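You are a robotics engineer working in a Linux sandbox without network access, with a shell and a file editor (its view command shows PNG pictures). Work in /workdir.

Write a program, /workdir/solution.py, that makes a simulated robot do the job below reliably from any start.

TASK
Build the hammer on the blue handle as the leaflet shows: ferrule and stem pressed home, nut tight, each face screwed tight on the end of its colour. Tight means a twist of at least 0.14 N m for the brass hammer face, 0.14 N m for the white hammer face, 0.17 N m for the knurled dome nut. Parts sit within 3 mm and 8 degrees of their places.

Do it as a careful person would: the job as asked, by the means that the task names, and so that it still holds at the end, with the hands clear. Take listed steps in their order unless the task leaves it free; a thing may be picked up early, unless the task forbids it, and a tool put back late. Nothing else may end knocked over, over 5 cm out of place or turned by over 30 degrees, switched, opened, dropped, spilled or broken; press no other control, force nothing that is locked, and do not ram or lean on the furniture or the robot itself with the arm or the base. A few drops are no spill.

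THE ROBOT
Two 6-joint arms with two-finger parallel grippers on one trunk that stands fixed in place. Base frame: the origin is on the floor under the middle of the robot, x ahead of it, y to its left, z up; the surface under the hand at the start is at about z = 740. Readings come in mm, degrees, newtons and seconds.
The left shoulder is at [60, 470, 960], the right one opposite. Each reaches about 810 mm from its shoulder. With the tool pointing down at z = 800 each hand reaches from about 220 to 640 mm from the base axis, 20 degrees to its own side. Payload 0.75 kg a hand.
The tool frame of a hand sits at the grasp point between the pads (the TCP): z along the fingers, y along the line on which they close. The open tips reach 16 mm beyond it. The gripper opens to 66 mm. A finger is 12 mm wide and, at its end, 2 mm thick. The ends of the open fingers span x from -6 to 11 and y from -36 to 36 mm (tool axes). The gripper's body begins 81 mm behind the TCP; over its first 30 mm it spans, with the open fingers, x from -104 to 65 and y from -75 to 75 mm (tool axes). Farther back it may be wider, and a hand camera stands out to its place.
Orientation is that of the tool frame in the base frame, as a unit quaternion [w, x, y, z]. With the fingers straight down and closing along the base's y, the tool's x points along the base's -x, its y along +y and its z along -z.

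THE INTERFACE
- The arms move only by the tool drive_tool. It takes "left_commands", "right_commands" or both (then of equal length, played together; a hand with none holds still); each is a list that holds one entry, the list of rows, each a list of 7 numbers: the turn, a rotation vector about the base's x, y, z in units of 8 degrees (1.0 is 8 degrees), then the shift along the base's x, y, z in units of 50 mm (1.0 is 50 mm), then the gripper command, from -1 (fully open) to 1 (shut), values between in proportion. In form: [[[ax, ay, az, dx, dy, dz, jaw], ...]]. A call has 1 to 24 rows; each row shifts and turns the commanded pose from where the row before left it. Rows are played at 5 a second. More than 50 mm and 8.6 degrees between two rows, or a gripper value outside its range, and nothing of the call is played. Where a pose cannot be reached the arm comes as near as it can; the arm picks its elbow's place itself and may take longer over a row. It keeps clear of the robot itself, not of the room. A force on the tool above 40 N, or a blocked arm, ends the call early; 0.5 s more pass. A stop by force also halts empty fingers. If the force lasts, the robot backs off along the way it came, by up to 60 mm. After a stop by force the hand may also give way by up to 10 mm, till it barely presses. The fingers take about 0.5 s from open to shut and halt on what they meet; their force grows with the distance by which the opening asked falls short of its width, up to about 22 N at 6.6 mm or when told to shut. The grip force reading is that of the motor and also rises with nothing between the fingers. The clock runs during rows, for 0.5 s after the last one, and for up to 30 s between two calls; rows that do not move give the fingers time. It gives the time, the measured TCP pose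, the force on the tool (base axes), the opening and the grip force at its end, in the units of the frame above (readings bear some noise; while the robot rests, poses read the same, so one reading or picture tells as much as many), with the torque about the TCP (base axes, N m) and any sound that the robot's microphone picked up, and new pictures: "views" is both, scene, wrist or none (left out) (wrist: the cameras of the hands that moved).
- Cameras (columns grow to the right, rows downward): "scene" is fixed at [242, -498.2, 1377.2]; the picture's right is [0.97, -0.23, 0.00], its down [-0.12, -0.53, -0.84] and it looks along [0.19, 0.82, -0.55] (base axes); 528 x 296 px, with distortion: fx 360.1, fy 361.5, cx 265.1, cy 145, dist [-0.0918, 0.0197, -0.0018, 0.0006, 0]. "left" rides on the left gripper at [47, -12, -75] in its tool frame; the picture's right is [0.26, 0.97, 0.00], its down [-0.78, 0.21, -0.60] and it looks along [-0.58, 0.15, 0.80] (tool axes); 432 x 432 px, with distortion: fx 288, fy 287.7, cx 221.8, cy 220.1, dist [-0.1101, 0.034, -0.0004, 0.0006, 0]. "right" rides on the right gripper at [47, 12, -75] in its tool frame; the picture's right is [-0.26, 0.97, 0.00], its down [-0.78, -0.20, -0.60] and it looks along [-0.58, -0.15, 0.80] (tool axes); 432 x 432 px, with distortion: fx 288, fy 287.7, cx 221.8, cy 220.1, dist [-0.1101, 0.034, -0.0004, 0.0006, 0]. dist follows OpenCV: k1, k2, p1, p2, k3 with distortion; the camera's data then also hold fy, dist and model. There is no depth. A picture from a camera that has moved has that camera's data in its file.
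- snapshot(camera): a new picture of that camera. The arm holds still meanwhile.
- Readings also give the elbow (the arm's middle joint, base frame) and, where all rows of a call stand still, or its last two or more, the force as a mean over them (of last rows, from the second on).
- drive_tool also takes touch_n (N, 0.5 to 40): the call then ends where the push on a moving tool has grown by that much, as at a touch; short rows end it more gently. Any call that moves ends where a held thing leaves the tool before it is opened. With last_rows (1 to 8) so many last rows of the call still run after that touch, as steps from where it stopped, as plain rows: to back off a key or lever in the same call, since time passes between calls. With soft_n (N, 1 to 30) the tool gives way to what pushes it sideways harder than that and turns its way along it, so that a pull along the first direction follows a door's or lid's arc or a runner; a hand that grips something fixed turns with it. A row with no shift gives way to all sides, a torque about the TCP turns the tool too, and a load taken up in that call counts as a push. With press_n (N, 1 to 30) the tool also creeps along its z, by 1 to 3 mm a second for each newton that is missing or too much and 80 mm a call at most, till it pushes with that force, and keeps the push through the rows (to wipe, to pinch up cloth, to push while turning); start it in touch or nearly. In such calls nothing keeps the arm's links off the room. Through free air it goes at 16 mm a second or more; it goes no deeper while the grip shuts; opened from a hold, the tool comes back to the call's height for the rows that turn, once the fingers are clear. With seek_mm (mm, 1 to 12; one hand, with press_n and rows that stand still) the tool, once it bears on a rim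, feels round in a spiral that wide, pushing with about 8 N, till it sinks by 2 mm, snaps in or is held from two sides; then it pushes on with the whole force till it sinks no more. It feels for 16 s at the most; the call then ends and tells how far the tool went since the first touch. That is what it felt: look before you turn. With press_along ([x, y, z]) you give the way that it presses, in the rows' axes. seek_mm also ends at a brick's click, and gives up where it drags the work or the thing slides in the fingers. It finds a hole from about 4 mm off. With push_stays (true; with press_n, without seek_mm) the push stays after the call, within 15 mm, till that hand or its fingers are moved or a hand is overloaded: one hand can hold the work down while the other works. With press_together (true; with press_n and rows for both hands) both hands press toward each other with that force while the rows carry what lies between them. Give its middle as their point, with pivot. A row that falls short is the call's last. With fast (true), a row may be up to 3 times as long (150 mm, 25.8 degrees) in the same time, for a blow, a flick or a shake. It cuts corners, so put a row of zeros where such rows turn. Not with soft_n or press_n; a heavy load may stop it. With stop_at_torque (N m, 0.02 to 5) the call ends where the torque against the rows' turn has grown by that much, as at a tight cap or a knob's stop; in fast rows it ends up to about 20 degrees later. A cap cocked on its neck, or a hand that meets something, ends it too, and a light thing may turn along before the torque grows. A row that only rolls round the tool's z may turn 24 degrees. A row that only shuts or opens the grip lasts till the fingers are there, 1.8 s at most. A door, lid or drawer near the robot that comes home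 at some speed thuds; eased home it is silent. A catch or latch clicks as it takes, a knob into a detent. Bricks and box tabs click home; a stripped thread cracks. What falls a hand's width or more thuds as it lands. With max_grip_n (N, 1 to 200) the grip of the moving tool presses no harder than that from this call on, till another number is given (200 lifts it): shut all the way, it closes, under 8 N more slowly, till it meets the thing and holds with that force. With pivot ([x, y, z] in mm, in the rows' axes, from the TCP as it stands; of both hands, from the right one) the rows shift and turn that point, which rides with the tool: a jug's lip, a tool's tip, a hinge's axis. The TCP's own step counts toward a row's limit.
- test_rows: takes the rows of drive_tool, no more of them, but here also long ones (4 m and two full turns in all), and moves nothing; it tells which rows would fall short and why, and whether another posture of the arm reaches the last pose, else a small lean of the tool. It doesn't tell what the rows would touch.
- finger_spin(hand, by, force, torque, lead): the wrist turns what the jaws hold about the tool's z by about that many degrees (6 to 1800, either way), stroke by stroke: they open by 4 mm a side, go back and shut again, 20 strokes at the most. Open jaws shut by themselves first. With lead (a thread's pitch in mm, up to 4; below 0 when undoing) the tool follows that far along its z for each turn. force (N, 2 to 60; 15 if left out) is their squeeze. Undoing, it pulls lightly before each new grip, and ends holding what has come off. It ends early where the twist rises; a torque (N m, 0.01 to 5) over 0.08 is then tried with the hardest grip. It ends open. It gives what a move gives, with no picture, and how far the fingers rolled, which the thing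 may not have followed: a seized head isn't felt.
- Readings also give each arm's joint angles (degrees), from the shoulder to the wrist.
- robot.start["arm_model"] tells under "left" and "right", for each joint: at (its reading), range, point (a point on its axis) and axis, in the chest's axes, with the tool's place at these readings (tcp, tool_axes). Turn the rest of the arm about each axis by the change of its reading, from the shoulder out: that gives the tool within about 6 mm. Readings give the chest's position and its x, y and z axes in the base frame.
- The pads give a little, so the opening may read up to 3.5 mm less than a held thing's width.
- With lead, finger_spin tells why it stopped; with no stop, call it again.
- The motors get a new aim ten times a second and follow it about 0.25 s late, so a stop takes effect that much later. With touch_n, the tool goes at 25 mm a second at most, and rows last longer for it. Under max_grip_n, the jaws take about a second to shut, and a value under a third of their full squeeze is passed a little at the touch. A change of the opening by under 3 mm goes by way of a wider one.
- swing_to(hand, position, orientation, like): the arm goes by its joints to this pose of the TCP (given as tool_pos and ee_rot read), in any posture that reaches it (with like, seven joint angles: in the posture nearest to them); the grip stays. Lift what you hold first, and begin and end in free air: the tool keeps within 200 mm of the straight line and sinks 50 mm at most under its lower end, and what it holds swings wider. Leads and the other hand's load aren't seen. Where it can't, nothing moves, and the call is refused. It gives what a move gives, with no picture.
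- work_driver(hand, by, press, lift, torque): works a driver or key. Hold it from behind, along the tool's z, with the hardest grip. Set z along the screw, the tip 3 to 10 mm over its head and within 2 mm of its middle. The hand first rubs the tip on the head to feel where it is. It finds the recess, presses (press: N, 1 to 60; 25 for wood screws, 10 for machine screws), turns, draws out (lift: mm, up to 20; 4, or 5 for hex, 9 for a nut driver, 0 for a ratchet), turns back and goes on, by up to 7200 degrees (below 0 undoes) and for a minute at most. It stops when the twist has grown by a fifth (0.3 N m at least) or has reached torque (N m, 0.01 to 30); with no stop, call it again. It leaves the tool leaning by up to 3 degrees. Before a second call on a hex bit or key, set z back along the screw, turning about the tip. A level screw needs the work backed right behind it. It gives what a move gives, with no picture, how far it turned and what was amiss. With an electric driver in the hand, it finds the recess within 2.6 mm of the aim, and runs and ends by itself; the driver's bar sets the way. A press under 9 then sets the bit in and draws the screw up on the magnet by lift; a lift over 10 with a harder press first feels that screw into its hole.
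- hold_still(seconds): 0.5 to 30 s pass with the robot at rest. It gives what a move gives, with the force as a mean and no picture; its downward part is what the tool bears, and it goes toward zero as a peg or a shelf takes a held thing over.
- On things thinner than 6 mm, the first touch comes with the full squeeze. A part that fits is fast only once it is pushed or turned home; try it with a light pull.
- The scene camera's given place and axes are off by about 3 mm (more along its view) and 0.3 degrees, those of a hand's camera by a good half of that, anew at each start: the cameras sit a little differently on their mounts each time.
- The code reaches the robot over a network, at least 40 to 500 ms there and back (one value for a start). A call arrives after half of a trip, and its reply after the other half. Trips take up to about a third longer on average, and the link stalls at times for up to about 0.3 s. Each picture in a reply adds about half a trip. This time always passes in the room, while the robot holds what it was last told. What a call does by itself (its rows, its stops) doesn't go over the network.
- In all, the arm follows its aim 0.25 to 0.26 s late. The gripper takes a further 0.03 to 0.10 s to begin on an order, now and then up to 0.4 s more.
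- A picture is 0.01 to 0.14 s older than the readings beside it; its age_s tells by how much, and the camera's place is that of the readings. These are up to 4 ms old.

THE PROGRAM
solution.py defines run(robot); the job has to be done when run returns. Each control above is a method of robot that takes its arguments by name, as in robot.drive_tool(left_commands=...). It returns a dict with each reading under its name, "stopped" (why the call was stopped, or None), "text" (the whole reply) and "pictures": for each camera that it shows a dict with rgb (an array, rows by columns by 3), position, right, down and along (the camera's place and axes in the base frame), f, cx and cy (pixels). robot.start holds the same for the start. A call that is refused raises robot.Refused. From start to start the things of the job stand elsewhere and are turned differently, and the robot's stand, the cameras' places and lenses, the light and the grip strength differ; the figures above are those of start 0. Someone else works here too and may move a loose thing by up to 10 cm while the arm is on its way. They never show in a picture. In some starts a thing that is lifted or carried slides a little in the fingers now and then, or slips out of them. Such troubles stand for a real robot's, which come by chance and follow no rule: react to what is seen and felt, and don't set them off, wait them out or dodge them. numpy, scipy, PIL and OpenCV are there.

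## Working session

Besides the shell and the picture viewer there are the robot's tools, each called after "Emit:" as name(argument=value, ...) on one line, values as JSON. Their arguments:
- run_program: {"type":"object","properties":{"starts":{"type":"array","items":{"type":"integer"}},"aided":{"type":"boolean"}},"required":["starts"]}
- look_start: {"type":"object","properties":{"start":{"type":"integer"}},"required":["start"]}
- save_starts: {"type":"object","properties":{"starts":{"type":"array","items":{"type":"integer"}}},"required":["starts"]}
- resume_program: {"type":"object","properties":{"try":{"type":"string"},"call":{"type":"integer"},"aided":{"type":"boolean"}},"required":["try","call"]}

Start 0 reads:
time_s: 0.0
left_tool_pos: [355.6, 380.7, 1127.2]
left_ee_rot: [-0.009, 0.0, 1.0, 0.003]
left_ft_force: [0.1, 1.0, 0.7]
left_torque: [0.0, 0.01, -0.01]
left_gripper_width: 66.1
left_grasp_force: 0.1
left_joint angles: [16.9, -7.7, 0.0, 85.8, -0.1, 103.0, 16.8]
left_elbow: [78.0, 464.0, 1265.0]
right_tool_pos: [286.8, 0.5, 1026.4]
right_ee_rot: [-0.005, -0.004, 1.0, -0.011]
right_ft_force: [-0.3, -0.6, -0.6]
right_torque: [0.03, 0.03, -0.01]
right_gripper_width: 66.1
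right_grasp_force: 0.0
right_joint angles: [64.2, 39.1, 0.0, 37.2, 0.1, 105.1, 63.7]
right_elbow: [163.2, -258.1, 1155.1]
chest position: [0.2, -0.0, 959.9]
chest axes: [[1.0, 0.0004, 0.0], [-0.0004, 1.0, 0.0], [0.0, 0.0, 1.0]]
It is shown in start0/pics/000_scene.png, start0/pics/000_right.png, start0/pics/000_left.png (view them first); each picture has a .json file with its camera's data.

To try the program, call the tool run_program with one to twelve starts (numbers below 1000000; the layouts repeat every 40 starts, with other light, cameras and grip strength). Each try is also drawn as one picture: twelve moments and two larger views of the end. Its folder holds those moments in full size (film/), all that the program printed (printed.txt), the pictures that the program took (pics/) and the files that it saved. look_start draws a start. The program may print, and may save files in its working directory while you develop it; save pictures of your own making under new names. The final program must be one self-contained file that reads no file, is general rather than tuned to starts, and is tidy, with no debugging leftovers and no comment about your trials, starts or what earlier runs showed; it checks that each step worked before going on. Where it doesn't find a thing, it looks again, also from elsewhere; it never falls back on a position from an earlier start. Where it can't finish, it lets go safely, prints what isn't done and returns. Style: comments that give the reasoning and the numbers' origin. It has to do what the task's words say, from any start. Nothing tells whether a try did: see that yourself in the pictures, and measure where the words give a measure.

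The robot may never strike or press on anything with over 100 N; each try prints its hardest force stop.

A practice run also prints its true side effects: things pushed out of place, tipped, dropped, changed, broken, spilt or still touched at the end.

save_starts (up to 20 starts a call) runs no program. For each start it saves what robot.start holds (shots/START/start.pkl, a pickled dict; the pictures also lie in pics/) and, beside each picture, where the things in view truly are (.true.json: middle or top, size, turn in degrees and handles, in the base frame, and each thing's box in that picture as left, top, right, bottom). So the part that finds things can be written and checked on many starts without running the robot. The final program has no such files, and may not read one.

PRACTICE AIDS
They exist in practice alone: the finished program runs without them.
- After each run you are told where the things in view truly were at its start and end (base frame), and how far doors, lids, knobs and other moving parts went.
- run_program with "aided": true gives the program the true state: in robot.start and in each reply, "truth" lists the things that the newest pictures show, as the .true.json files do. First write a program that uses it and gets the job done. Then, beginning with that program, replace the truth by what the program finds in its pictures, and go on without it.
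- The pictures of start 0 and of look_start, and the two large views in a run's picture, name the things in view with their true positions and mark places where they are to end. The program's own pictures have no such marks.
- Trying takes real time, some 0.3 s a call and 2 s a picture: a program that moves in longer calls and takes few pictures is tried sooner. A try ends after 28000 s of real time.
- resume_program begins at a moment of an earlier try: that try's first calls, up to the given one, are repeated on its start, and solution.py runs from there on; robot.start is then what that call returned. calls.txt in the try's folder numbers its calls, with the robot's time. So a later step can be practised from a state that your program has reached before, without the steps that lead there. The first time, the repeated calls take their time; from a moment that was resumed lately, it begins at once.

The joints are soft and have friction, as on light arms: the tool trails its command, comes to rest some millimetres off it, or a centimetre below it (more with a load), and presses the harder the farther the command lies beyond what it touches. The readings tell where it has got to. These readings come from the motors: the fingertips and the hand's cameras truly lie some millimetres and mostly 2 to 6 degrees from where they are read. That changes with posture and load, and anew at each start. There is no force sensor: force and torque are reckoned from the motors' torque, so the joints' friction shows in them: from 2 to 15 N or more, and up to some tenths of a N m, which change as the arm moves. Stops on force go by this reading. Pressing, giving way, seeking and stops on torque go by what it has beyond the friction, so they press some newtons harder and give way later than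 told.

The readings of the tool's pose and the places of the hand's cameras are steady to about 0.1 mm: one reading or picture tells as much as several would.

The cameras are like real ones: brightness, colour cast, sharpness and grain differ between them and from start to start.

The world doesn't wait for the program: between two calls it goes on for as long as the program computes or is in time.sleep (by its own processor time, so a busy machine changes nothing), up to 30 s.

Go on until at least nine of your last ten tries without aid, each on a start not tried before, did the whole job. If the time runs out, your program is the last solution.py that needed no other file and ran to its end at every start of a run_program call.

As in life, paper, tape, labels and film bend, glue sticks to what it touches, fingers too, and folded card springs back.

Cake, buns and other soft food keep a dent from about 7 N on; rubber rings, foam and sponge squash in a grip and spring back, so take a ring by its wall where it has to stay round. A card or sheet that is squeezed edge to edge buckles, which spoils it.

```bash
cd /workdir; ls -laR . | head -50; cat start0/pics/*.json; nproc; free -g; python3 -V
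```

```text
.:
total 16
drwxr-xr-x  4 agent agent 4096 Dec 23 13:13 .
drwxr-xr-x 22 root  root  4096 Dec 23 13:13 ..
drwxr-xr-x  2 agent agent 4096 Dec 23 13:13 pics
drwxr-xr-x  3 agent agent 4096 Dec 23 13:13 start0

./pics:
total 8
drwxr-xr-x 2 agent agent 4096 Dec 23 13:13 .
drwxr-xr-x 4 agent agent 4096 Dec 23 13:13 ..

./start0:
total 12
drwxr-xr-x 3 agent agent 4096 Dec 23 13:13 .
drwxr-xr-x 4 agent agent 4096 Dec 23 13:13 ..
drwxr-xr-x 2 agent agent 4096 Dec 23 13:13 pics

./start0/pics:
total 768
drwxr-xr-x 2 agent agent   4096 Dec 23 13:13 .
drwxr-xr-x 3 agent agent   4096 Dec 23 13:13 ..
-rw-r--r-- 1 agent agent    274 Jan  1  1970 000_left.json
-rw-r--r-- 1 agent agent 268405 Jan  1  1970 000_left.png
-rw-r--r-- 1 agent agent    275 Jan  1  1970 000_right.json
-rw-r--r-- 1 agent agent 250429 Jan  1  1970 000_right.png
-rw-r--r-- 1 agent agent    274 Jan  1  1970 000_scene.json
-rw-r--r-- 1 agent agent 241318 Jan  1  1970 000_scene.png
{"position": [309.1, 368.7, 1203.1], "right": [-0.2558, 0.9667, 0.0105], "down": [0.7861, 0.2017, 0.5842], "along": [0.5626, 0.1577, -0.8116], "f": 288.0, "cx": 221.8, "cy": 220.1, "fy": 287.7, "dist": [-0.1101, 0.034, -0.0004, 0.0006, 0], "model": "radial", "age_s": 0.046}{"position": [240.1, 14.5, 1101.6], "right": [0.2471, 0.9686, -0.0242], "down": [0.7846, -0.1853, 0.5917], "along": [0.5687, -0.1652, -0.8058], "f": 288.0, "cx": 221.8, "cy": 220.1, "fy": 287.7, "dist": [-0.1101, 0.034, -0.0004, 0.0006, 0], "model": "radial", "age_s": 0.026}{"position": [242.0, -498.2, 1377.2], "right": [0.9743, -0.2253, 0.0], "down": [-0.1229, -0.5316, -0.838], "along": [0.1888, 0.8165, -0.5456], "f": 360.1, "cx": 265.1, "cy": 145.0, "fy": 361.5, "dist": [-0.0918, 0.0197, -0.0018, 0.0006, 0], "model": "radial", "age_s": 0.05}2
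               total        used        free      shared  buff/cache   available
Mem:               3           0           3           0           0           3
Swap:              0           0           0
Python 3.13.15
```

View /workdir/start0/pics/000_scene.png

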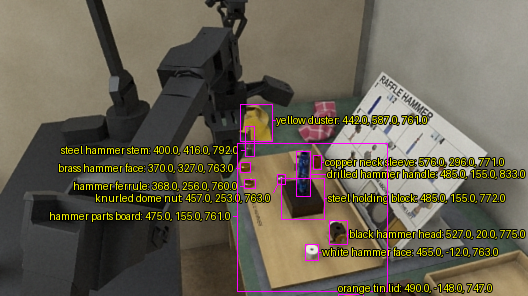

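View /workdir/start0/pics/000_right.png

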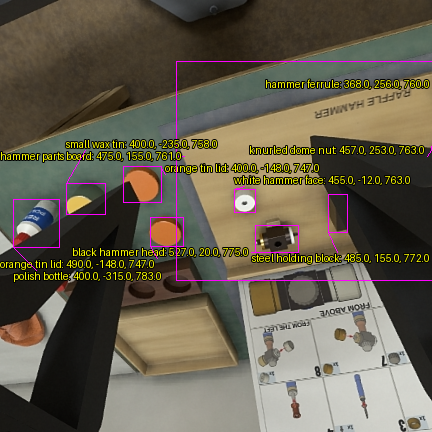

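View /workdir/start0/pics/000_left.png

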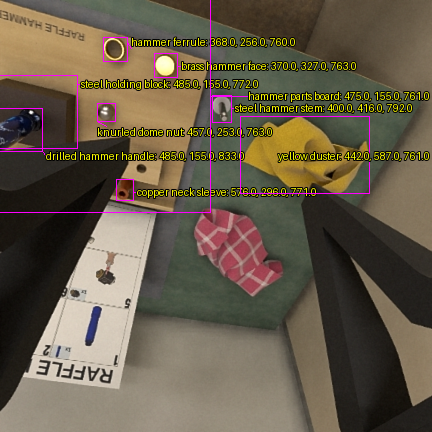

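Emit:
save_starts(starts=[0,1,2,3,4,5,6,7,8,9,10,11,12,13,14,15,16,17,18,19])

```text
shots/0: start.pkl, pics/000_scene.true.json, pics/000_right.true.json, pics/000_left.true.json
shots/1: start.pkl, pics/000_scene.true.json, pics/000_right.true.json, pics/000_left.true.json
shots/2: start.pkl, pics/000_scene.true.json, pics/000_right.true.json, pics/000_left.true.json
shots/3: start.pkl, pics/000_scene.true.json, pics/000_right.true.json, pics/000_left.true.json
shots/4: start.pkl, pics/000_scene.true.json, pics/000_right.true.json, pics/000_left.true.json
shots/5: start.pkl, pics/000_scene.true.json, pics/000_right.true.json, pics/000_left.true.json
shots/6: start.pkl, pics/000_scene.true.json, pics/000_right.true.json, pics/000_left.true.json
shots/7: start.pkl, pics/000_scene.true.json, pics/000_right.true.json, pics/000_left.true.json
shots/8: start.pkl, pics/000_scene.true.json, pics/000_right.true.json, pics/000_left.true.json
shots/9: start.pkl, pics/000_scene.true.json, pics/000_right.true.json, pics/000_left.true.json
shots/10: start.pkl, pics/000_scene.true.json, pics/000_right.true.json, pics/000_left.true.json
shots/11: start.pkl, pics/000_scene.true.json, pics/000_right.true.json, pics/000_left.true.json
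shots/12: start.pkl, pics/000_scene.true.json, pics/000_right.true.json, pics/000_left.true.json
shots/13: start.pkl, pics/000_scene.true.json, pics/000_right.true.json, pics/000_left.true.json
shots/14: start.pkl, pics/000_scene.true.json, pics/000_right.true.json, pics/000_left.true.json
shots/15: start.pkl, pics/000_scene.true.json, pics/000_right.true.json, pics/000_left.true.json
shots/16: start.pkl, pics/000_scene.true.json, pics/000_right.true.json, pics/000_left.true.json
shots/17: start.pkl, pics/000_scene.true.json, pics/000_right.true.json, pics/000_left.true.json
shots/18: start.pkl, pics/000_scene.true.json, pics/000_right.true.json, pics/000_left.true.json
shots/19: start.pkl, pics/000_scene.true.json, pics/000_right.true.json, pics/000_left.true.json
```

Emit:
save_starts(starts=[20,21,22,23,24,25,26,27,28,29,30,31,32,33,34,35,36,37,38,39])

```text
shots/20: start.pkl, pics/000_scene.true.json, pics/000_right.true.json, pics/000_left.true.json
shots/21: start.pkl, pics/000_scene.true.json, pics/000_right.true.json, pics/000_left.true.json
shots/22: start.pkl, pics/000_scene.true.json, pics/000_right.true.json, pics/000_left.true.json
shots/23: start.pkl, pics/000_scene.true.json, pics/000_right.true.json, pics/000_left.true.json
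shots/24: start.pkl, pics/000_scene.true.json, pics/000_right.true.json, pics/000_left.true.json
shots/25: start.pkl, pics/000_scene.true.json, pics/000_right.true.json, pics/000_left.true.json
shots/26: start.pkl, pics/000_scene.true.json, pics/000_right.true.json, pics/000_left.true.json
shots/27: start.pkl, pics/000_scene.true.json, pics/000_right.true.json, pics/000_left.true.json
shots/28: start.pkl, pics/000_scene.true.json, pics/000_right.true.json, pics/000_left.true.json
shots/29: start.pkl, pics/000_scene.true.json, pics/000_right.true.json, pics/000_left.true.json
shots/30: start.pkl, pics/000_scene.true.json, pics/000_right.true.json, pics/000_left.true.json
shots/31: start.pkl, pics/000_scene.true.json, pics/000_right.true.json, pics/000_left.true.json
shots/32: start.pkl, pics/000_scene.true.json, pics/000_right.true.json, pics/000_left.true.json
shots/33: start.pkl, pics/000_scene.true.json, pics/000_right.true.json, pics/000_left.true.json
shots/34: start.pkl, pics/000_scene.true.json, pics/000_right.true.json, pics/000_left.true.json
shots/35: start.pkl, pics/000_scene.true.json, pics/000_right.true.json, pics/000_left.true.json
shots/36: start.pkl, pics/000_scene.true.json, pics/000_right.true.json, pics/000_left.true.json
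shots/37: start.pkl, pics/000_scene.true.json, pics/000_right.true.json, pics/000_left.true.json
shots/38: start.pkl, pics/000_scene.true.json, pics/000_right.true.json, pics/000_left.true.json
shots/39: start.pkl, pics/000_scene.true.json, pics/000_right.true.json, pics/000_left.true.json
```

```bash
cd /workdir; ls shots/0 shots/0/pics; cat shots/0/pics/000_scene.true.json; echo; cat shots/0/pics/000_right.true.json; echo; python3 -c "
import pickle
d=pickle.load(open('shots/0/start.pkl','rb'))
for k,v in d.items():
    if k=='pictures':
        for c,p in v.items(): print(c,{a:(b if a!='rgb' else b.shape) for a,b in p.items()})
    else: print(k,':',v)
"; pip list 2>/dev/null
```

```text
shots/0:
pics
start.pkl

shots/0/pics:
000_left.json
000_left.png
000_left.true.json
000_right.json
000_right.png
000_right.true.json
000_scene.json
000_scene.png
000_scene.true.json
{"time_s": 0.0, "things": [{"name": "copper neck sleeve", "centre": [576.0, 296.0, 771.0], "size": [22.0, 22.0, 34.0], "yaw": -90.0, "tilt": 0, "foot_top_z": [754.0, 788.0], "box": [313, 155, 321, 169]}, {"name": "black hammer head", "centre": [527.0, 20.0, 775.0], "size": [26.0, 28.0, 64.0], "yaw": 107.0, "tilt": 90, "foot_top_z": [762.0, 788.0], "box": [329, 220, 347, 244]}, {"name": "hammer ferrule", "centre": [368.0, 256.0, 760.0], "size": [28.0, 28.0, 12.0], "yaw": 151.0, "tilt": 0, "foot_top_z": [754.0, 766.0], "box": [244, 179, 255, 188]}, {"name": "steel hammer stem", "centre": [400.0, 416.0, 792.0], "size": [27.0, 27.0, 104.0], "yaw": 1.0, "tilt": 0, "foot_top_z": [740.0, 844.0], "box": [245, 126, 254, 156]}, {"name": "knurled dome nut", "centre": [457.0, 253.0, 763.0], "size": [24.0, 24.0, 18.0], "yaw": -106.0, "tilt": 0, "foot_top_z": [754.0, 772.0], "box": [277, 174, 285, 184]}, {"name": "brass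 hammer face", "centre": [370.0, 327.0, 763.0], "size": [28.0, 28.0, 18.0], "yaw": 31.0, "tilt": 0, "foot_top_z": [754.0, 772.0], "box": [240, 162, 250, 172]}, {"name": "white hammer face", "centre": [455.0, -12.0, 763.0], "size": [28.0, 28.0, 18.0], "yaw": -172.0, "tilt": 0, "foot_top_z": [754.0, 772.0], "box": [305, 244, 318, 260]}, {"name": "drilled hammer handle", "centre": [485.0, 155.0, 833.0], "size": [30.0, 30.0, 147.0], "yaw": -90.0, "tilt": 0, "foot_top_z": [760.0, 907.0], "box": [296, 151, 310, 196]}, {"name": "orange tin lid", "centre": [400.0, -148.0, 747.0], "size": [52.0, 52.0, 14.0], "yaw": -90.0, "tilt": 0, "foot_top_z": [740.0, 753.0]}, {"name": "steel holding block", "centre": [485.0, 155.0, 772.0], "size": [100.0, 80.0, 36.0], "yaw": -90.0, "tilt": 0, "foot_top_z": [754.0, 790.0], "box": [281, 178, 324, 219]}, {"name": "hammer parts board", "centre": [475.0, 155.0, 761.0], "size": [460.0, 250.0, 38.0], "yaw": -90.0, "tilt": 0, "foot_top_z": [742.0, 780.0], "box": [237, 143, 387, 291]}, {"name": "orange tin lid", "centre": [490.0, -148.0, 747.0], "size": [52.0, 52.0, 14.0], "yaw": -90.0, "tilt": 0, "foot_top_z": [740.0, 753.0], "box": [338, 294, 363, 304]}, {"name": "small wax tin", "centre": [400.0, -235.0, 758.0], "size": [47.0, 47.0, 36.0], "yaw": -90.0, "tilt": 0, "foot_top_z": [740.0, 776.0]}, {"name": "polish bottle", "centre": [400.0, -315.0, 783.0], "size": [34.0, 34.0, 87.0], "yaw": -90.0, "tilt": 0, "foot_top_z": [740.0, 827.0]}, {"name": "yellow duster", "centre": [442.0, 587.0, 761.0], "corners": [[410.0, 502.0, 741.0], [488.0, 479.0, 741.0], [464.0, 673.0, 758.0], [391.0, 676.0, 743.0]], "top_z": 800.0, "own_corners": [[488.0, 479.0, 741.0], [482.0, 558.0, 741.0], [391.0, 676.0, 743.0], [440.0, 496.0, 750.0]], "lies_open": 0.19, "box": [240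, 104, 272, 141]}]}
{"time_s": 0.0, "things": [{"name": "copper neck sleeve", "centre": [576.0, 296.0, 771.0], "size": [22.0, 22.0, 34.0], "yaw": -90.0, "tilt": 0, "foot_top_z": [754.0, 788.0]}, {"name": "black hammer head", "centre": [527.0, 20.0, 775.0], "size": [26.0, 28.0, 64.0], "yaw": 107.0, "tilt": 90, "foot_top_z": [762.0, 788.0], "box": [255, 225, 298, 252]}, {"name": "hammer ferrule", "centre": [368.0, 256.0, 760.0], "size": [28.0, 28.0, 12.0], "yaw": 151.0, "tilt": 0, "foot_top_z": [754.0, 766.0], "box": [435, 74, 448, 100]}, {"name": "steel hammer stem", "centre": [400.0, 416.0, 792.0], "size": [27.0, 27.0, 104.0], "yaw": 1.0, "tilt": 0, "foot_top_z": [740.0, 844.0]}, {"name": "knurled dome nut", "centre": [457.0, 253.0, 763.0], "size": [24.0, 24.0, 18.0], "yaw": -106.0, "tilt": 0, "foot_top_z": [754.0, 772.0], "box": [431, 146, 445, 150]}, {"name": "brass hammer face", "centre": [370.0, 327.0, 763.0], "size": [28.0, 28.0, 18.0], "yaw": 31.0, "tilt": 0, "foot_top_z": [754.0, 772.0]}, {"name": "white hammer face", "centre": [455.0, -12.0, 763.0], "size": [28.0, 28.0, 18.0], "yaw": -172.0, "tilt": 0, "foot_top_z": [754.0, 772.0], "box": [234, 189, 255, 212]}, {"name": "drilled hammer handle", "centre": [485.0, 155.0, 833.0], "size": [30.0, 30.0, 147.0], "yaw": -90.0, "tilt": 0, "foot_top_z": [760.0, 907.0]}, {"name": "orange tin lid", "centre": [400.0, -148.0, 747.0], "size": [52.0, 52.0, 14.0], "yaw": -90.0, "tilt": 0, "foot_top_z": [740.0, 753.0], "box": [123, 166, 161, 202]}, {"name": "steel holding block", "centre": [485.0, 155.0, 772.0], "size": [100.0, 80.0, 36.0], "yaw": -90.0, "tilt": 0, "foot_top_z": [754.0, 790.0], "box": [328, 194, 347, 232]}, {"name": "hammer parts board", "centre": [475.0, 155.0, 761.0], "size": [460.0, 250.0, 38.0], "yaw": -90.0,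 "tilt": 0, "foot_top_z": [742.0, 780.0], "box": [176, 61, 450, 280]}, {"name": "orange tin lid", "centre": [490.0, -148.0, 747.0], "size": [52.0, 52.0, 14.0], "yaw": -90.0, "tilt": 0, "foot_top_z": [740.0, 753.0], "box": [150, 217, 183, 246]}, {"name": "small wax tin", "centre": [400.0, -235.0, 758.0], "size": [47.0, 47.0, 36.0], "yaw": -90.0, "tilt": 0, "foot_top_z": [740.0, 776.0], "box": [66, 183, 105, 214]}, {"name": "polish bottle", "centre": [400.0, -315.0, 783.0], "size": [34.0, 34.0, 87.0], "yaw": -90.0, "tilt": 0, "foot_top_z": [740.0, 827.0], "box": [13, 199, 59, 247]}, {"name": "yellow duster", "centre": [442.0, 587.0, 761.0], "corners": [[410.0, 502.0, 741.0], [488.0, 479.0, 741.0], [464.0, 673.0, 758.0], [391.0, 676.0, 743.0]], "top_z": 800.0, "own_corners": [[488.0, 479.0, 741.0], [482.0, 558.0, 741.0], [391.0, 676.0, 743.0], [440.0, 496.0, 750.0]], "lies_open": 0.19}]}
stopped : None
text : time_s: 0.0
left_tool_pos: [355.6, 380.7, 1127.2]
left_ee_rot: [-0.009, 0.0, 1.0, 0.003]
left_ft_force: [0.1, 1.0, 0.7]
left_torque: [0.0, 0.01, -0.01]
left_gripper_width: 66.1
left_grasp_force: 0.1
left_joint angles: [16.9, -7.7, 0.0, 85.8, -0.1, 103.0, 16.8]
left_elbow: [78.0, 464.0, 1265.0]
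right_tool_pos: [286.8, 0.5, 1026.4]
right_ee_rot: [-0.005, -0.004, 1.0, -0.011]
right_ft_force: [-0.3, -0.6, -0.6]
right_torque: [0.03, 0.03, -0.01]
right_gripper_width: 66.1
right_grasp_force: 0.0
right_joint angles: [64.2, 39.1, 0.0, 37.2, 0.1, 105.1, 63.7]
right_elbow: [163.2, -258.1, 1155.1]
chest position: [0.2, -0.0, 959.9]
chest axes: [[1.0, 0.0004, 0.0], [-0.0004, 1.0, 0.0], [0.0, 0.0, 1.0]]
time_s : 0.0
left_tool_pos : [355.6, 380.7, 1127.2]
left_ee_rot : [-0.009, 0.0, 1.0, 0.003]
left_ft_force : [0.1, 1.0, 0.7]
left_torque : [0.0, 0.01, -0.01]
left_gripper_width : 66.1
left_grasp_force : 0.1
left_joint angles : [16.9, -7.7, 0.0, 85.8, -0.1, 103.0, 16.8]
left_elbow : [78.0, 464.0, 1265.0]
right_tool_pos : [286.8, 0.5, 1026.4]
right_ee_rot : [-0.005, -0.004, 1.0, -0.011]
right_ft_force : [-0.3, -0.6, -0.6]
right_torque : [0.03, 0.03, -0.01]
right_gripper_width : 66.1
right_grasp_force : 0.0
right_joint angles : [64.2, 39.1, 0.0, 37.2, 0.1, 105.1, 63.7]
right_elbow : [163.2, -258.1, 1155.1]
chest position : [0.2, -0.0, 959.9]
chest axes : [[1.0, 0.0004, 0.0], [-0.0004, 1.0, 0.0], [0.0, 0.0, 1.0]]
scene {'position': array([ 242. , -498.2, 1377.2]), 'right': array([ 0.9743, -0.2253,  0.    ]), 'down': array([-0.1229, -0.5316, -0.838 ]), 'along': array([ 0.1888,  0.8165, -0.5456]), 'f': 360.1, 'cx': 265.1, 'cy': 145.0, 'fy': 361.5, 'dist': array([-0.0918,  0.0197, -0.0018,  0.0006,  0.    ]), 'model': 'radial', 'age_s': 0.05, 'rgb': (296, 528, 3)}
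right {'position': array([ 240.1,   14.5, 1101.6]), 'right': array([ 0.2471,  0.9686, -0.0242]), 'down': array([ 0.7846, -0.1853,  0.5917]), 'along': array([ 0.5687, -0.1652, -0.8058]), 'f': 288.0, 'cx': 221.8, 'cy': 220.1, 'fy': 287.7, 'dist': array([-0.1101,  0.034 , -0.0004,  0.0006,  0.    ]), 'model': 'radial', 'age_s': 0.026, 'rgb': (432, 432, 3)}
left {'position': array([ 309.1,  368.7, 1203.1]), 'right': array([-0.2558,  0.9667,  0.0105]), 'down': array([0.7861, 0.2017, 0.5842]), 'along': array([ 0.5626,  0.1577, -0.8116]), 'f': 288.0, 'cx': 221.8, 'cy': 220.1, 'fy': 287.7, 'dist': array([-0.1101,  0.034 , -0.0004,  0.0006,  0.    ]), 'model': 'radial', 'age_s': 0.046, 'rgb': (432, 432, 3)}
arm_model : {'left': {'at': [16.92, -7.65, 0.0, 85.77, -0.09, 102.98, 16.85], 'range': [[-175.0, 175.0], [-104.0, 70.0], [0.0, 0.0], [2.0, 178.0], [-175.0, 175.0], [-105.0, 126.0], [-175.0, 175.0]], 'point': [[60.0, 470.0, -48.0], [60.0, 470.0, 0.0], [60.0, 470.0, 0.0], [78.2, 464.4, 305.3], [265.5, 407.5, 346.4], [359.1, 379.0, 367.0], [357.2, 379.7, 262.3]], 'axis': [[0.0, 0.0, -1.0], [0.291, 0.9567, 0.0], [0.0, 0.0, 0.0], [0.291, 0.9567, 0.0], [-0.9362, 0.2848, -0.206], [0.2907, 0.9568, 0.0015], [0.0178, -0.007, 0.9998]], 'slides': [False, False, False, False, False, False, False], 'tcp': [355.6, 380.4, 167.3], 'tool_axes': [[-0.9999, 0.0001, 0.017], [0.0002, 1.0, 0.007], [-0.017, 0.007, -0.9998]]}, 'right': {'at': [64.21, 39.14, 0.0, 37.17, 0.08, 105.09, 63.68], 'range': [[-175.0, 175.0], [-104.0, 70.0], [0.0, 0.0], [2.0, 178.0], [-175.0, 175.0], [-105.0, 126.0], [-175.0, 175.0]], 'point': [[60.0, -470.0, -48.1], [60.0, -470.0, 0.0], [60.0, -470.0, 0.0], [162.5, -257.9, 195.1], [247.0, -83.0, 242.5], [289.3, 4.5, 266.1], [288.1, 2.3, 161.4]], 'axis': [[0.0, 0.0, 1.0], [-0.9004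, 0.4351, 0.0], [0.0, 0.0, 0.0], [-0.9004, 0.4351, 0.0], [0.4228, 0.8748, 0.2367], [-0.9005, 0.4348, 0.0013], [-0.0118, -0.0213, -0.9997]], 'slides': [False, False, False, False, False, False, False], 'tcp': [287.0, 0.2, 66.4], 'tool_axes': [[-0.9999, -0.0087, 0.0112], [-0.0089, 0.9997, -0.0212], [-0.011, -0.0213, -0.9997]]}}
```

```bash
cd /workdir; cat > /tmp/l.py <<'E'
import json,pickle,glob
for s in range(40):
    T={}
    for c in ['scene','right','left']:
        for t in json.load(open(f'shots/{s}/pics/000_{c}.true.json'))['things']:
            T[(t['name'],tuple(t['centre']))]=t
    d=pickle.load(open(f'shots/{s}/start.pkl','rb'))
    print('==',s,d['left_tool_pos'],d['right_tool_pos'],d['pictures']['scene']['position'],d['chest position'])
    o=[]
    for (n,c),t in sorted(T.items()):
        if any(k in n for k in['hammer','nut','sleeve','block']):
            o.append(f"{n.replace('hammer ','')}:{[int(x) for x in c]} y{int(t['yaw'])} t{t['tilt']}"+(f" {[int(x) for x in t['size']]}" if s<4 else ''))
    print('; '.join(o))
E
python3 /tmp/l.py; python3 -c "import cv2,scipy,numpy;print(cv2.__version__,scipy.__version__,numpy.__version__)"; python3 -c "import matplotlib"; python3 -c "import torch"; which gcc g++
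```

```text
== 0 [355.6, 380.7, 1127.2] [286.8, 0.5, 1026.4] [ 242.  -498.2 1377.2] [0.2, -0.0, 959.9]
black head:[527, 20, 775] y107 t90 [26, 28, 64]; brass face:[370, 327, 763] y31 t0 [28, 28, 18]; copper neck sleeve:[576, 296, 771] y-90 t0 [22, 22, 34]; drilled handle:[485, 155, 833] y-90 t0 [30, 30, 147]; ferrule:[368, 256, 760] y151 t0 [28, 28, 12]; parts board:[475, 155, 761] y-90 t0 [460, 250, 38]; knurled dome nut:[457, 253, 763] y-106 t0 [24, 24, 18]; steel stem:[400, 416, 792] y1 t0 [27, 27, 104]; steel holding block:[485, 155, 772] y-90 t0 [100, 80, 36]; white face:[455, -12, 763] y-172 t0 [28, 28, 18]
== 1 [303.0, 183.7, 1110.5] [340.8, -88.3, 1027.3] [  -77.8 -1082.   1930.9] [-0.2, 0.0, 960.1]
black head:[527, -80, 775] y101 t90 [26, 28, 64]; brass face:[401, -143, 763] y-129 t0 [28, 28, 18]; copper neck sleeve:[433, 133, 771] y-164 t0 [22, 22, 34]; drilled handle:[485, 55, 833] y-90 t0 [30, 30, 147]; ferrule:[539, 293, 755] y21 t39 [28, 28, 12]; parts board:[475, 55, 761] y-90 t0 [460, 250, 38]; knurled dome nut:[480, -188, 751] y31 t0 [24, 24, 18]; steel stem:[378, 33, 806] y134 t0 [27, 27, 104]; steel holding block:[485, 55, 772] y-90 t0 [100, 80, 36]; white face:[363, -29, 763] y24 t0 [28, 28, 18]
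== 2 [388.5, 263.9, 1029.0] [334.0, -111.8, 1028.1] [  80.1  265.1 1728.4] [0.2, 0.1, 960.0]
black head:[427, -80, 775] y112 t90 [26, 28, 64]; brass face:[380, -103, 763] y-15 t0 [28, 28, 18]; copper neck sleeve:[466, 262, 771] y-143 t0 [22, 22, 34]; drilled handle:[385, 55, 833] y-90 t0 [30, 30, 147]; ferrule:[469, 73, 760] y-103 t0 [28, 28, 12]; parts board:[375, 55, 761] y-90 t0 [460, 250, 38]; knurled dome nut:[464, -143, 763] y-8 t0 [24, 24, 18]; steel stem:[242, -19, 794] y-98 t0 [27, 27, 104]; steel holding block:[385, 55, 772] y-90 t0 [100, 80, 36]; white face:[269, 95, 763] y-51 t0 [28, 28, 18]
== 3 [312.2, 167.4, 1074.1] [281.6, -62.2, 1078.0] [ 178.7  174.6 1763.7] [-0.0, -0.1, 959.9]
black head:[477, -80, 775] y105 t90 [26, 28, 64]; brass face:[340, 6, 763] y-34 t0 [28, 28, 18]; copper neck sleeve:[267, -48, 752] y-70 t96 [22, 22, 34]; drilled handle:[435, 55, 833] y-90 t0 [30, 30, 147]; ferrule:[319, 271, 760] y-30 t0 [28, 28, 12]; parts board:[425, 55, 761] y-90 t0 [460, 250, 38]; knurled dome nut:[499, -155, 763] y-68 t0 [24, 24, 18]; steel stem:[366, 281, 806] y7 t0 [27, 27, 104]; steel holding block:[435, 55, 772] y-90 t0 [100, 80, 36]; white face:[505, 55, 763] y-177 t0 [28, 28, 18]
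== 4 [330.0, 257.5, 1108.9] [284.6, -45.7, 1077.7] [ 180.2 -495.6 1538.5] [-0.1, 0.1, 960.0]
black head:[427, -80, 775] y111 t90; brass face:[451, -149, 763] y-32 t0; copper neck sleeve:[362, -99, 771] y-94 t0; drilled handle:[385, 55, 833] y-90 t0; ferrule:[364, 242, 760] y-102 t0; leaflet:[649, 58, 875] y-88 t0; parts board:[375, 55, 761] y-90 t0; knurled dome nut:[463, 62, 763] y71 t0; steel stem:[461, 299, 794] y-35 t0; steel holding block:[385, 55, 772] y-90 t0; white face:[274, 117, 763] y-107 t0
== 5 [273.9, 93.5, 1052.2] [360.0, -211.7, 1029.3] [ 130.4  527.3 1559. ] [-0.1, 0.2, 960.0]
black head:[477, -80, 775] y107 t90; brass face:[348, -8, 763] y-144 t0; copper neck sleeve:[416, 152, 771] y45 t0; drilled handle:[435, 55, 833] y-90 t0; ferrule:[313, -84, 760] y36 t0; parts board:[425, 55, 761] y-90 t0; knurled dome nut:[351, -174, 763] y155 t0; steel stem:[526, 42, 806] y-83 t0; steel holding block:[435, 55, 772] y-90 t0; white face:[408, -51, 763] y-88 t0
== 6 [320.0, 269.5, 1111.8] [350.3, -30.2, 1026.3] [ 131.9  129.9 1752.7] [-0.1, 0.0, 960.0]
black head:[477, 20, 775] y99 t90; brass face:[328, 74, 763] y16 t0; copper neck sleeve:[393, 356, 771] y-52 t0; drilled handle:[435, 155, 833] y-90 t0; ferrule:[326, 203, 760] y-170 t0; parts board:[425, 155, 761] y-90 t0; knurled dome nut:[438, -121, 749] y4 t0; steel stem:[303, 302, 806] y76 t0; steel holding block:[435, 155, 772] y-90 t0; white face:[410, 13, 763] y33 t0
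== 7 [356.1, 218.8, 1053.5] [274.3, -89.8, 1057.4] [  33.6 -168.2 2064.5] [-0.1, 0.1, 960.0]
black head:[427, -80, 775] y107 t90; brass face:[468, 36, 763] y64 t0; copper neck sleeve:[437, 315, 752] y3 t96; drilled handle:[385, 55, 833] y-90 t0; ferrule:[389, 188, 760] y-22 t0; leaflet:[656, 68, 875] y-88 t0; parts board:[375, 55, 761] y-90 t0; knurled dome nut:[292, -145, 763] y-125 t0; steel stem:[295, -42, 806] y-161 t0; steel holding block:[385, 55, 772] y-90 t0; white face:[384, -189, 751] y43 t0
== 8 [335.6, 329.4, 1102.7] [344.2, -74.3, 1026.9] [ -57.5  449.6 1585.4] [-0.2, -0.1, 959.9]
black head:[477, -30, 775] y109 t90; brass face:[525, 189, 763] y-133 t0; copper neck sleeve:[523, 238, 771] y-115 t0; drilled handle:[435, 105, 833] y-90 t0; ferrule:[344, 366, 747] y106 t5; parts board:[425, 105, 761] y-90 t0; knurled dome nut:[330, 57, 763] y-41 t0; steel stem:[318, 114, 806] y-125 t0; steel holding block:[435, 105, 772] y-90 t0; white face:[460, -174, 755] y133 t37
== 9 [288.8, 205.5, 1122.5] [386.0, -627.7, 1017.2] [  44.9 -138.1 1886.4] [0.0, 0.0, 959.8]
black head:[477, -80, 775] y111 t90; brass face:[276, -218, 749] y-132 t180; copper neck sleeve:[479, 167, 771] y124 t0; drilled handle:[435, 55, 833] y-90 t0; ferrule:[320, 245, 760] y-34 t0; parts board:[425, 55, 761] y-90 t0; knurled dome nut:[341, 1, 763] y114 t0; steel stem:[519, 76, 806] y83 t0; steel holding block:[435, 55, 772] y-90 t0; white face:[407, 142, 763] y141 t0
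== 10 [313.9, 278.3, 1146.8] [287.3, -11.6, 1026.7] [ -23.8 -772.2 1689.2] [-0.1, -0.1, 960.1]
black head:[477, 20, 775] y111 t90; brass face:[414, 29, 763] y141 t0; copper neck sleeve:[524, 283, 771] y-104 t0; drilled handle:[435, 155, 833] y-90 t0; ferrule:[313, 245, 760] y-117 t0; parts board:[425, 155, 761] y-90 t0; knurled dome nut:[392, -20, 763] y148 t0; steel stem:[508, 182, 806] y15 t0; steel holding block:[435, 155, 772] y-90 t0; white face:[385, -102, 755] y-177 t99
== 11 [342.5, 240.4, 1095.2] [348.7, -47.8, 1026.6] [ 116.7  133.8 1778.5] [0.0, -0.0, 960.0]
black head:[427, -80, 775] y110 t90; brass face:[428, 174, 763] y72 t0; copper neck sleeve:[382, 267, 771] y-164 t0; drilled handle:[385, 55, 833] y-90 t0; ferrule:[470, 50, 760] y35 t0; leaflet:[659, 59, 875] y-88 t0; parts board:[375, 55, 761] y-90 t0; knurled dome nut:[288, 123, 763] y18 t0; steel stem:[242, 252, 794] y83 t0; steel holding block:[385, 55, 772] y-90 t0; white face:[254, 47, 763] y160 t0
== 12 [289.1, 205.2, 1131.8] [282.7, -54.7, 1075.8] [ 119.6 -643.9 1352.3] [0.2, -0.2, 959.9]
black head:[477, -80, 775] y111 t90; brass face:[394, 212, 763] y52 t0; copper neck sleeve:[427, 279, 771] y-84 t0; drilled handle:[435, 55, 833] y-90 t0; ferrule:[309, 244, 760] y12 t0; parts board:[425, 55, 761] y-90 t0; knurled dome nut:[333, -197, 751] y-46 t10; steel stem:[531, 101, 806] y-43 t0; steel holding block:[435, 55, 772] y-90 t0; white face:[363, 69, 763] y-99 t0
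== 13 [433.4, 370.5, 1059.2] [344.1, -73.3, 1026.5] [  33.4 -263.3 1625.8] [0.0, -0.1, 959.8]
black head:[477, -30, 775] y108 t90; brass face:[443, 213, 763] y145 t0; copper neck sleeve:[499, 224, 771] y168 t0; drilled handle:[435, 105, 833] y-90 t0; ferrule:[354, 102, 760] y-64 t0; parts board:[425, 105, 761] y-90 t0; knurled dome nut:[317, 33, 763] y-126 t0; steel stem:[411, 300, 806] y119 t0; steel holding block:[435, 105, 772] y-90 t0; white face:[348, -59, 763] y50 t0
== 14 [347.6, 232.6, 1073.3] [287.1, -20.4, 1078.2] [ 237.9 -511.  1507.3] [0.1, 0.2, 960.0]
black head:[527, -80, 775] y101 t90; brass face:[360, 86, 763] y119 t0; copper neck sleeve:[390, 262, 771] y-95 t0; drilled handle:[485, 55, 833] y-90 t0; ferrule:[481, 307, 748] y-41 t8; parts board:[475, 55, 761] y-90 t0; knurled dome nut:[398, 15, 763] y-17 t0; steel stem:[470, 196, 806] y99 t0; steel holding block:[485, 55, 772] y-90 t0; white face:[377, -129, 763] y-64 t0
== 15 [266.1, 115.8, 1077.3] [276.7, -82.0, 1052.2] [  40.7 -928.3 1559.3] [0.2, -0.1, 959.8]
black head:[527, -80, 775] y105 t90; brass face:[505, -212, 754] y-27 t90; copper neck sleeve:[356, -131, 771] y-81 t0; drilled handle:[485, 55, 833] y-90 t0; ferrule:[453, 249, 760] y-77 t0; parts board:[475, 55, 761] y-90 t0; knurled dome nut:[407, 172, 763] y-125 t0; steel stem:[488, 138, 806] y-17 t0; steel holding block:[485, 55, 772] y-90 t0; white face:[512, -153, 763] y1 t0
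== 16 [341.0, 91.0, 1027.3] [271.1, -100.2, 1096.1] [  61.5 -930.  1606.7] [-0.1, -0.0, 960.0]
black head:[527, -80, 775] y106 t90; brass face:[372, 140, 763] y-106 t0; copper neck sleeve:[389, 20, 771] y-71 t0; drilled handle:[485, 55, 833] y-90 t0; ferrule:[365, 223, 760] y-17 t0; leaflet:[723, 45, 875] y-91 t0; parts board:[475, 55, 761] y-90 t0; knurled dome nut:[413, -202, 749] y86 t176; steel stem:[572, 136, 806] y95 t0; steel holding block:[485, 55, 772] y-90 t0; white face:[564, -209, 749] y131 t180
== 17 [303.6, 183.0, 1080.3] [346.0, -64.4, 1027.0] [ 242.8 -615.9 1385.8] [0.2, -0.0, 960.0]
black head:[527, -80, 775] y103 t90; brass face:[430, -193, 751] y-102 t0; copper neck sleeve:[454, 277, 771] y46 t0; drilled handle:[485, 55, 833] y-90 t0; ferrule:[540, 173, 760] y36 t0; parts board:[475, 55, 761] y-90 t0; knurled dome nut:[398, 11, 763] y44 t0; steel stem:[352, 202, 806] y-92 t0; steel holding block:[485, 55, 772] y-90 t0; white face:[418, -39, 763] y-148 t0
== 18 [315.6, 160.5, 1028.8] [341.7, -698.9, 1045.2] [-326.9  476.  1267.6] [-0.1, 0.1, 960.1]
black head:[477, -80, 775] y106 t90; brass face:[386, -28, 763] y-9 t0; copper neck sleeve:[517, -134, 771] y-91 t0; drilled handle:[435, 55, 833] y-90 t0; ferrule:[362, 306, 748] y-78 t8; leaflet:[708, 74, 875] y-90 t0; parts board:[425, 55, 761] y-90 t0; knurled dome nut:[310, 58, 763] y-165 t0; steel stem:[601, 63, 777] y-112 t54; steel holding block:[435, 55, 772] y-90 t0; white face:[345, -155, 763] y-4 t0
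== 19 [386.3, 333.0, 1104.5] [344.4, -73.2, 1027.0] [ -308.  -1251.1  1378.6] [-0.1, 0.1, 959.8]
black head:[477, -30, 775] y112 t90; brass face:[422, 187, 763] y102 t0; copper neck sleeve:[441, 364, 752] y-5 t96; drilled handle:[435, 105, 833] y-90 t0; ferrule:[338, 324, 760] y-73 t0; parts board:[425, 105, 761] y-90 t0; knurled dome nut:[395, -176, 749] y177 t0; steel stem:[505, 322, 806] y-26 t0; steel holding block:[435, 105, 772] y-90 t0; white face:[448, -139, 751] y-78 t0
== 20 [355.1, 220.2, 1028.8] [339.4, -94.7, 1027.4] [ 190.6  219.5 1746.8] [-0.1, 0.1, 960.0]
black head:[527, -80, 775] y104 t90; brass face:[465, -76, 763] y-5 t0; copper neck sleeve:[315, 58, 751] y85 t95; drilled handle:[485, 55, 833] y-90 t0; ferrule:[441, 334, 746] y-139 t0; parts board:[475, 55, 761] y-90 t0; knurled dome nut:[432, -213, 749] y-68 t0; steel stem:[371, 187, 806] y156 t0; steel holding block:[485, 55, 772] y-90 t0; white face:[387, 115, 763] y-18 t0
== 21 [317.9, 317.1, 1112.6] [287.1, 6.3, 1026.1] [-237.  -426.  1820.9] [-0.1, -0.1, 959.9]
black head:[427, -30, 775] y107 t90; brass face:[289, 122, 763] y-101 t0; copper neck sleeve:[299, 323, 771] y120 t0; drilled handle:[385, 105, 833] y-90 t0; ferrule:[363, 14, 760] y17 t0; leaflet:[636, 88, 875] y-93 t0; parts board:[375, 105, 761] y-90 t0; knurled dome nut:[469, 90, 763] y-26 t0; steel stem:[379, 248, 806] y-43 t0; steel holding block:[385, 105, 772] y-90 t0; white face:[396, 196, 763] y157 t0
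== 22 [318.0, 272.2, 1066.1] [349.6, -34.7, 1026.5] [ 157.5  303.1 1735.4] [-0.2, -0.0, 959.8]
black head:[477, -30, 775] y110 t90; brass face:[259, 7, 749] y-74 t180; copper neck sleeve:[490, 352, 759] y-97 t0; drilled handle:[435, 105, 833] y-90 t0; ferrule:[434, 375, 746] y158 t0; leaflet:[682, 95, 875] y-89 t0; parts board:[425, 105, 761] y-90 t0; knurled dome nut:[354, 50, 763] y13 t0; steel stem:[508, 190, 806] y-60 t0; steel holding block:[435, 105, 772] y-90 t0; white face:[413, -79, 763] y-111 t0
== 23 [369.7, 194.9, 1028.3] [281.7, -63.5, 1084.7] [  45.7 -138.8 2074.1] [0.0, 0.3, 959.9]
black head:[527, -80, 775] y110 t90; brass face:[453, -87, 763] y100 t0; copper neck sleeve:[357, 197, 771] y178 t0; drilled handle:[485, 55, 833] y-90 t0; ferrule:[479, 139, 760] y161 t0; leaflet:[725, 46, 875] y-93 t0; parts board:[475, 55, 761] y-90 t0; knurled dome nut:[559, -141, 763] y115 t0; steel stem:[577, 152, 806] y-47 t0; steel holding block:[485, 55, 772] y-90 t0; white face:[370, 92, 763] y65 t0
== 24 [323.6, 266.1, 1129.1] [347.9, -52.4, 1026.6] [ 109.8  246.7 1742.8] [0.0, 0.1, 959.9]
black head:[427, -80, 775] y111 t90; brass face:[440, 174, 763] y172 t0; copper neck sleeve:[220, 262, 752] y-108 t96; drilled handle:[385, 55, 833] y-90 t0; ferrule:[475, 5, 760] y-180 t0; leaflet:[628, 65, 875] y-90 t0; parts board:[375, 55, 761] y-90 t0; knurled dome nut:[300, 89, 763] y72 t0; steel stem:[388, 232, 806] y111 t0; steel holding block:[385, 55, 772] y-90 t0; white face:[258, 12, 763] y140 t0
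== 25 [345.3, 236.2, 1029.1] [337.3, -102.1, 1027.3] [ 201.6 -621.8 1369.9] [-0.1, 0.0, 959.9]
black head:[527, -80, 775] y101 t90; brass face:[382, -70, 763] y-112 t0; copper neck sleeve:[441, -162, 771] y3 t0; drilled handle:[485, 55, 833] y-90 t0; ferrule:[483, 320, 746] y14 t180; parts board:[475, 55, 761] y-90 t0; knurled dome nut:[313, 124, 749] y-101 t180; steel stem:[401, 43, 806] y-4 t0; steel holding block:[485, 55, 772] y-90 t0; white face:[354, -19, 763] y-84 t0
== 26 [319.3, 270.8, 1105.1] [349.3, -36.3, 1026.1] [  19.6 -236.6 1632.5] [-0.2, 0.0, 960.1]
black head:[527, -80, 775] y111 t90; brass face:[575, 6, 763] y-73 t0; copper neck sleeve:[354, 154, 771] y-175 t0; drilled handle:[485, 55, 833] y-90 t0; ferrule:[444, 233, 760] y46 t0; leaflet:[721, 45, 875] y-91 t0; parts board:[475, 55, 761] y-90 t0; knurled dome nut:[399, 131, 763] y10 t0; steel stem:[545, 258, 806] y-151 t0; steel holding block:[485, 55, 772] y-90 t0; white face:[480, 153, 763] y98 t0
== 27 [302.7, 184.2, 1108.3] [327.5, -130.0, 1028.0] [ 278.3 -675.1 1396.5] [-0.2, 0.0, 959.9]
black head:[527, -80, 775] y106 t90; brass face:[448, -201, 751] y59 t173; copper neck sleeve:[442, 284, 771] y46 t0; drilled handle:[485, 55, 833] y-90 t0; ferrule:[384, 212, 760] y21 t0; parts board:[475, 55, 761] y-90 t0; knurled dome nut:[456, -118, 763] y-179 t0; steel stem:[431, 207, 806] y175 t0; steel holding block:[485, 55, 772] y-90 t0; white face:[362, -207, 754] y168 t90
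== 28 [301.8, 185.5, 1085.5] [272.0, -97.0, 1097.4] [ 214.5 -428.3 1562.8] [-0.0, -0.1, 960.0]
black head:[527, -30, 775] y109 t90; brass face:[507, -93, 763] y113 t0; copper neck sleeve:[472, 228, 771] y-105 t0; drilled handle:[485, 105, 833] y-90 t0; ferrule:[315, 154, 746] y44 t180; parts board:[475, 105, 761] y-90 t0; knurled dome nut:[337, -92, 756] y74 t35; steel stem:[451, 383, 792] y94 t0; steel holding block:[485, 105, 772] y-90 t0; white face:[409, -174, 749] y33 t0
== 29 [278.2, 219.6, 1124.4] [283.4, -53.2, 1083.9] [ 158.   257.6 1734.4] [0.1, -0.1, 960.1]
black head:[477, -30, 775] y110 t90; brass face:[418, -180, 756] y70 t39; copper neck sleeve:[561, -14, 759] y171 t0; drilled handle:[435, 105, 833] y-90 t0; ferrule:[416, 356, 748] y-178 t8; parts board:[425, 105, 761] y-90 t0; knurled dome nut:[374, -74, 763] y-122 t0; steel stem:[495, 212, 806] y32 t0; steel holding block:[435, 105, 772] y-90 t0; white face:[315, 153, 763] y52 t0
== 30 [302.8, 183.7, 1077.3] [324.7, -139.1, 1050.0] [  65.8   71.5 1742.6] [-0.1, -0.0, 959.8]
black head:[477, -80, 775] y106 t90; brass face:[322, -81, 763] y175 t0; copper neck sleeve:[326, 302, 759] y87 t0; drilled handle:[435, 55, 833] y-90 t0; ferrule:[523, 188, 760] y-112 t0; parts board:[425, 55, 761] y-90 t0; knurled dome nut:[397, -199, 751] y171 t8; steel stem:[377, 334, 792] y35 t0; steel holding block:[435, 55, 772] y-90 t0; white face:[308, -194, 751] y46 t0
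== 31 [328.5, 129.9, 1028.0] [269.1, -105.3, 1086.3] [ -111.4 -1145.6  1851. ] [0.1, 0.2, 959.9]
black head:[527, -80, 775] y106 t90; brass face:[485, 172, 763] y176 t0; copper neck sleeve:[314, -12, 751] y-86 t95; drilled handle:[485, 55, 833] y-90 t0; ferrule:[371, -69, 760] y-134 t0; parts board:[475, 55, 761] y-90 t0; knurled dome nut:[413, 98, 763] y66 t0; steel stem:[466, -54, 806] y-96 t0; steel holding block:[485, 55, 772] y-90 t0; white face:[397, -2, 763] y-131 t0
== 32 [335.0, 250.6, 1058.1] [284.7, -45.3, 1091.4] [ -206.3 -1235.5  1743.5] [0.1, -0.1, 959.9]
black head:[477, -30, 775] y110 t90; brass face:[435, -167, 749] y12 t0; copper neck sleeve:[301, 244, 771] y103 t0; drilled handle:[435, 105, 833] y-90 t0; ferrule:[353, 50, 760] y29 t0; leaflet:[679, 98, 875] y-90 t0; parts board:[425, 105, 761] y-90 t0; knurled dome nut:[527, 40, 763] y156 t0; steel stem:[524, -44, 806] y25 t0; steel holding block:[435, 105, 772] y-90 t0; white face:[317, -27, 763] y-24 t0
== 33 [299.4, 190.4, 1129.9] [329.9, -123.0, 1027.8] [  17.2  -96.9 2080. ] [-0.2, -0.1, 960.1]
black head:[527, -80, 775] y108 t90; brass face:[366, -139, 763] y-177 t0; copper neck sleeve:[541, 169, 771] y-101 t0; drilled handle:[485, 55, 833] y-90 t0; ferrule:[412, 119, 760] y108 t0; parts board:[475, 55, 761] y-90 t0; knurled dome nut:[565, 121, 763] y-57 t0; steel stem:[479, 168, 806] y-118 t0; steel holding block:[485, 55, 772] y-90 t0; white face:[482, -224, 755] y11 t39
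== 34 [275.4, 89.0, 1061.0] [326.8, -134.4, 1028.3] [ 173.3 -591.8 1484.6] [0.1, 0.1, 960.0]
black head:[477, -80, 775] y115 t90; brass face:[411, 166, 763] y-132 t0; copper neck sleeve:[521, 162, 771] y94 t0; drilled handle:[435, 55, 833] y-90 t0; ferrule:[513, 48, 760] y144 t0; parts board:[425, 55, 761] y-90 t0; knurled dome nut:[481, -189, 751] y144 t0; steel stem:[521, 226, 806] y-26 t0; steel holding block:[435, 55, 772] y-90 t0; white face:[318, -224, 754] y-160 t90
== 35 [274.3, 92.8, 1069.8] [266.7, -112.0, 1074.4] [ 243.2 -669.5 1371.7] [0.1, 0.1, 959.9]
black head:[527, -80, 775] y101 t90; brass face:[555, 140, 763] y84 t0; copper neck sleeve:[359, -42, 771] y54 t0; drilled handle:[485, 55, 833] y-90 t0; ferrule:[375, 115, 760] y106 t0; parts board:[475, 55, 761] y-90 t0; knurled dome nut:[362, 12, 763] y22 t0; steel stem:[370, 59, 806] y-68 t0; steel holding block:[485, 55, 772] y-90 t0; white face:[370, -137, 763] y29 t0
== 36 [325.5, 138.8, 1052.0] [334.3, -112.8, 1027.9] [-316.5 -693.3 2193.2] [0.0, -0.1, 960.1]
black head:[477, -30, 775] y108 t90; brass face:[513, -157, 750] y-98 t5; copper neck sleeve:[344, -41, 771] y-52 t0; drilled handle:[435, 105, 833] y-90 t0; ferrule:[432, 232, 760] y96 t0; parts board:[425, 105, 761] y-90 t0; knurled dome nut:[287, 46, 756] y162 t34; steel stem:[445, 329, 806] y164 t0; steel holding block:[435, 105, 772] y-90 t0; white face:[431, -189, 763] y113 t0
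== 37 [392.0, 249.4, 1028.7] [270.4, -102.2, 1085.3] [  -9.7  395.3 2037. ] [0.1, 0.1, 959.9]
black head:[477, -30, 775] y107 t90; brass face:[391, 251, 763] y-37 t0; copper neck sleeve:[407, -118, 771] y-12 t0; drilled handle:[435, 105, 833] y-90 t0; ferrule:[307, 6, 760] y-69 t0; leaflet:[679, 112, 875] y-90 t0; parts board:[425, 105, 761] y-90 t0; knurled dome nut:[347, 157, 763] y-10 t0; steel stem:[478, 319, 806] y113 t0; steel holding block:[435, 105, 772] y-90 t0; white face:[312, 57, 763] y55 t0
== 38 [269.5, 107.0, 1088.0] [315.7, -158.0, 1068.7] [  40.8  -82.  1720.7] [0.0, 0.0, 960.1]
black head:[427, -80, 775] y111 t90; brass face:[380, -112, 763] y-50 t0; copper neck sleeve:[394, 300, 759] y-64 t0; drilled handle:[385, 55, 833] y-90 t0; ferrule:[303, 94, 760] y145 t0; parts board:[375, 55, 761] y-90 t0; knurled dome nut:[427, -209, 749] y13 t0; steel stem:[465, 115, 806] y-19 t0; steel holding block:[385, 55, 772] y-90 t0; white face:[299, -215, 749] y-34 t0
== 39 [400.8, 386.5, 1065.3] [350.1, -33.7, 1026.0] [ 265.7 -599.2 1350.9] [0.1, -0.0, 959.9]
black head:[527, -30, 775] y104 t90; brass face:[356, -175, 755] y-121 t34; copper neck sleeve:[463, 297, 771] y35 t0; drilled handle:[485, 105, 833] y-90 t0; ferrule:[479, 236, 760] y175 t0; parts board:[475, 105, 761] y-90 t0; knurled dome nut:[424, 20, 763] y163 t0; steel stem:[385, 133, 806] y-47 t0; steel holding block:[485, 105, 772] y-90 t0; white face:[358, -52, 763] y10 t0
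4.12.0 1.16.1 2.3.5Traceback (most recent call last):
  File "<string>", line 1, in <module>
    import matplotlib
ModuleNotFoundError: No module named 'matplotlib'
Traceback (most recent call last):
  File "<string>", line 1, in <module>
    import torch
ModuleNotFoundError: No module named 'torch'
which: no gcc in (/usr/local/sbin:/usr/local/bin:/usr/sbin:/usr/bin:/sbin:/bin)
which: no g++ in (/usr/local/sbin:/usr/local/bin:/usr/sbin:/usr/bin:/sbin:/bin)
```

```bash
cd /workdir; mkdir -p v; python3 -c "
import cv2,numpy as np
ims=[cv2.imread(f'shots/{s}/pics/000_scene.png') for s in range(12)]
print([i.shape for i in ims])
cv2.imwrite('v/a.png',np.vstack([np.hstack(ims[i*3:i*3+3]) for i in range(4)]))
"
```

```text
[(296, 528, 3), (296, 528, 3), (296, 528, 3), (296, 528, 3), (296, 528, 3), (296, 528, 3), (296, 528, 3), (296, 528, 3), (296, 528, 3), (296, 528, 3), (296, 528, 3), (296, 528, 3)]
```

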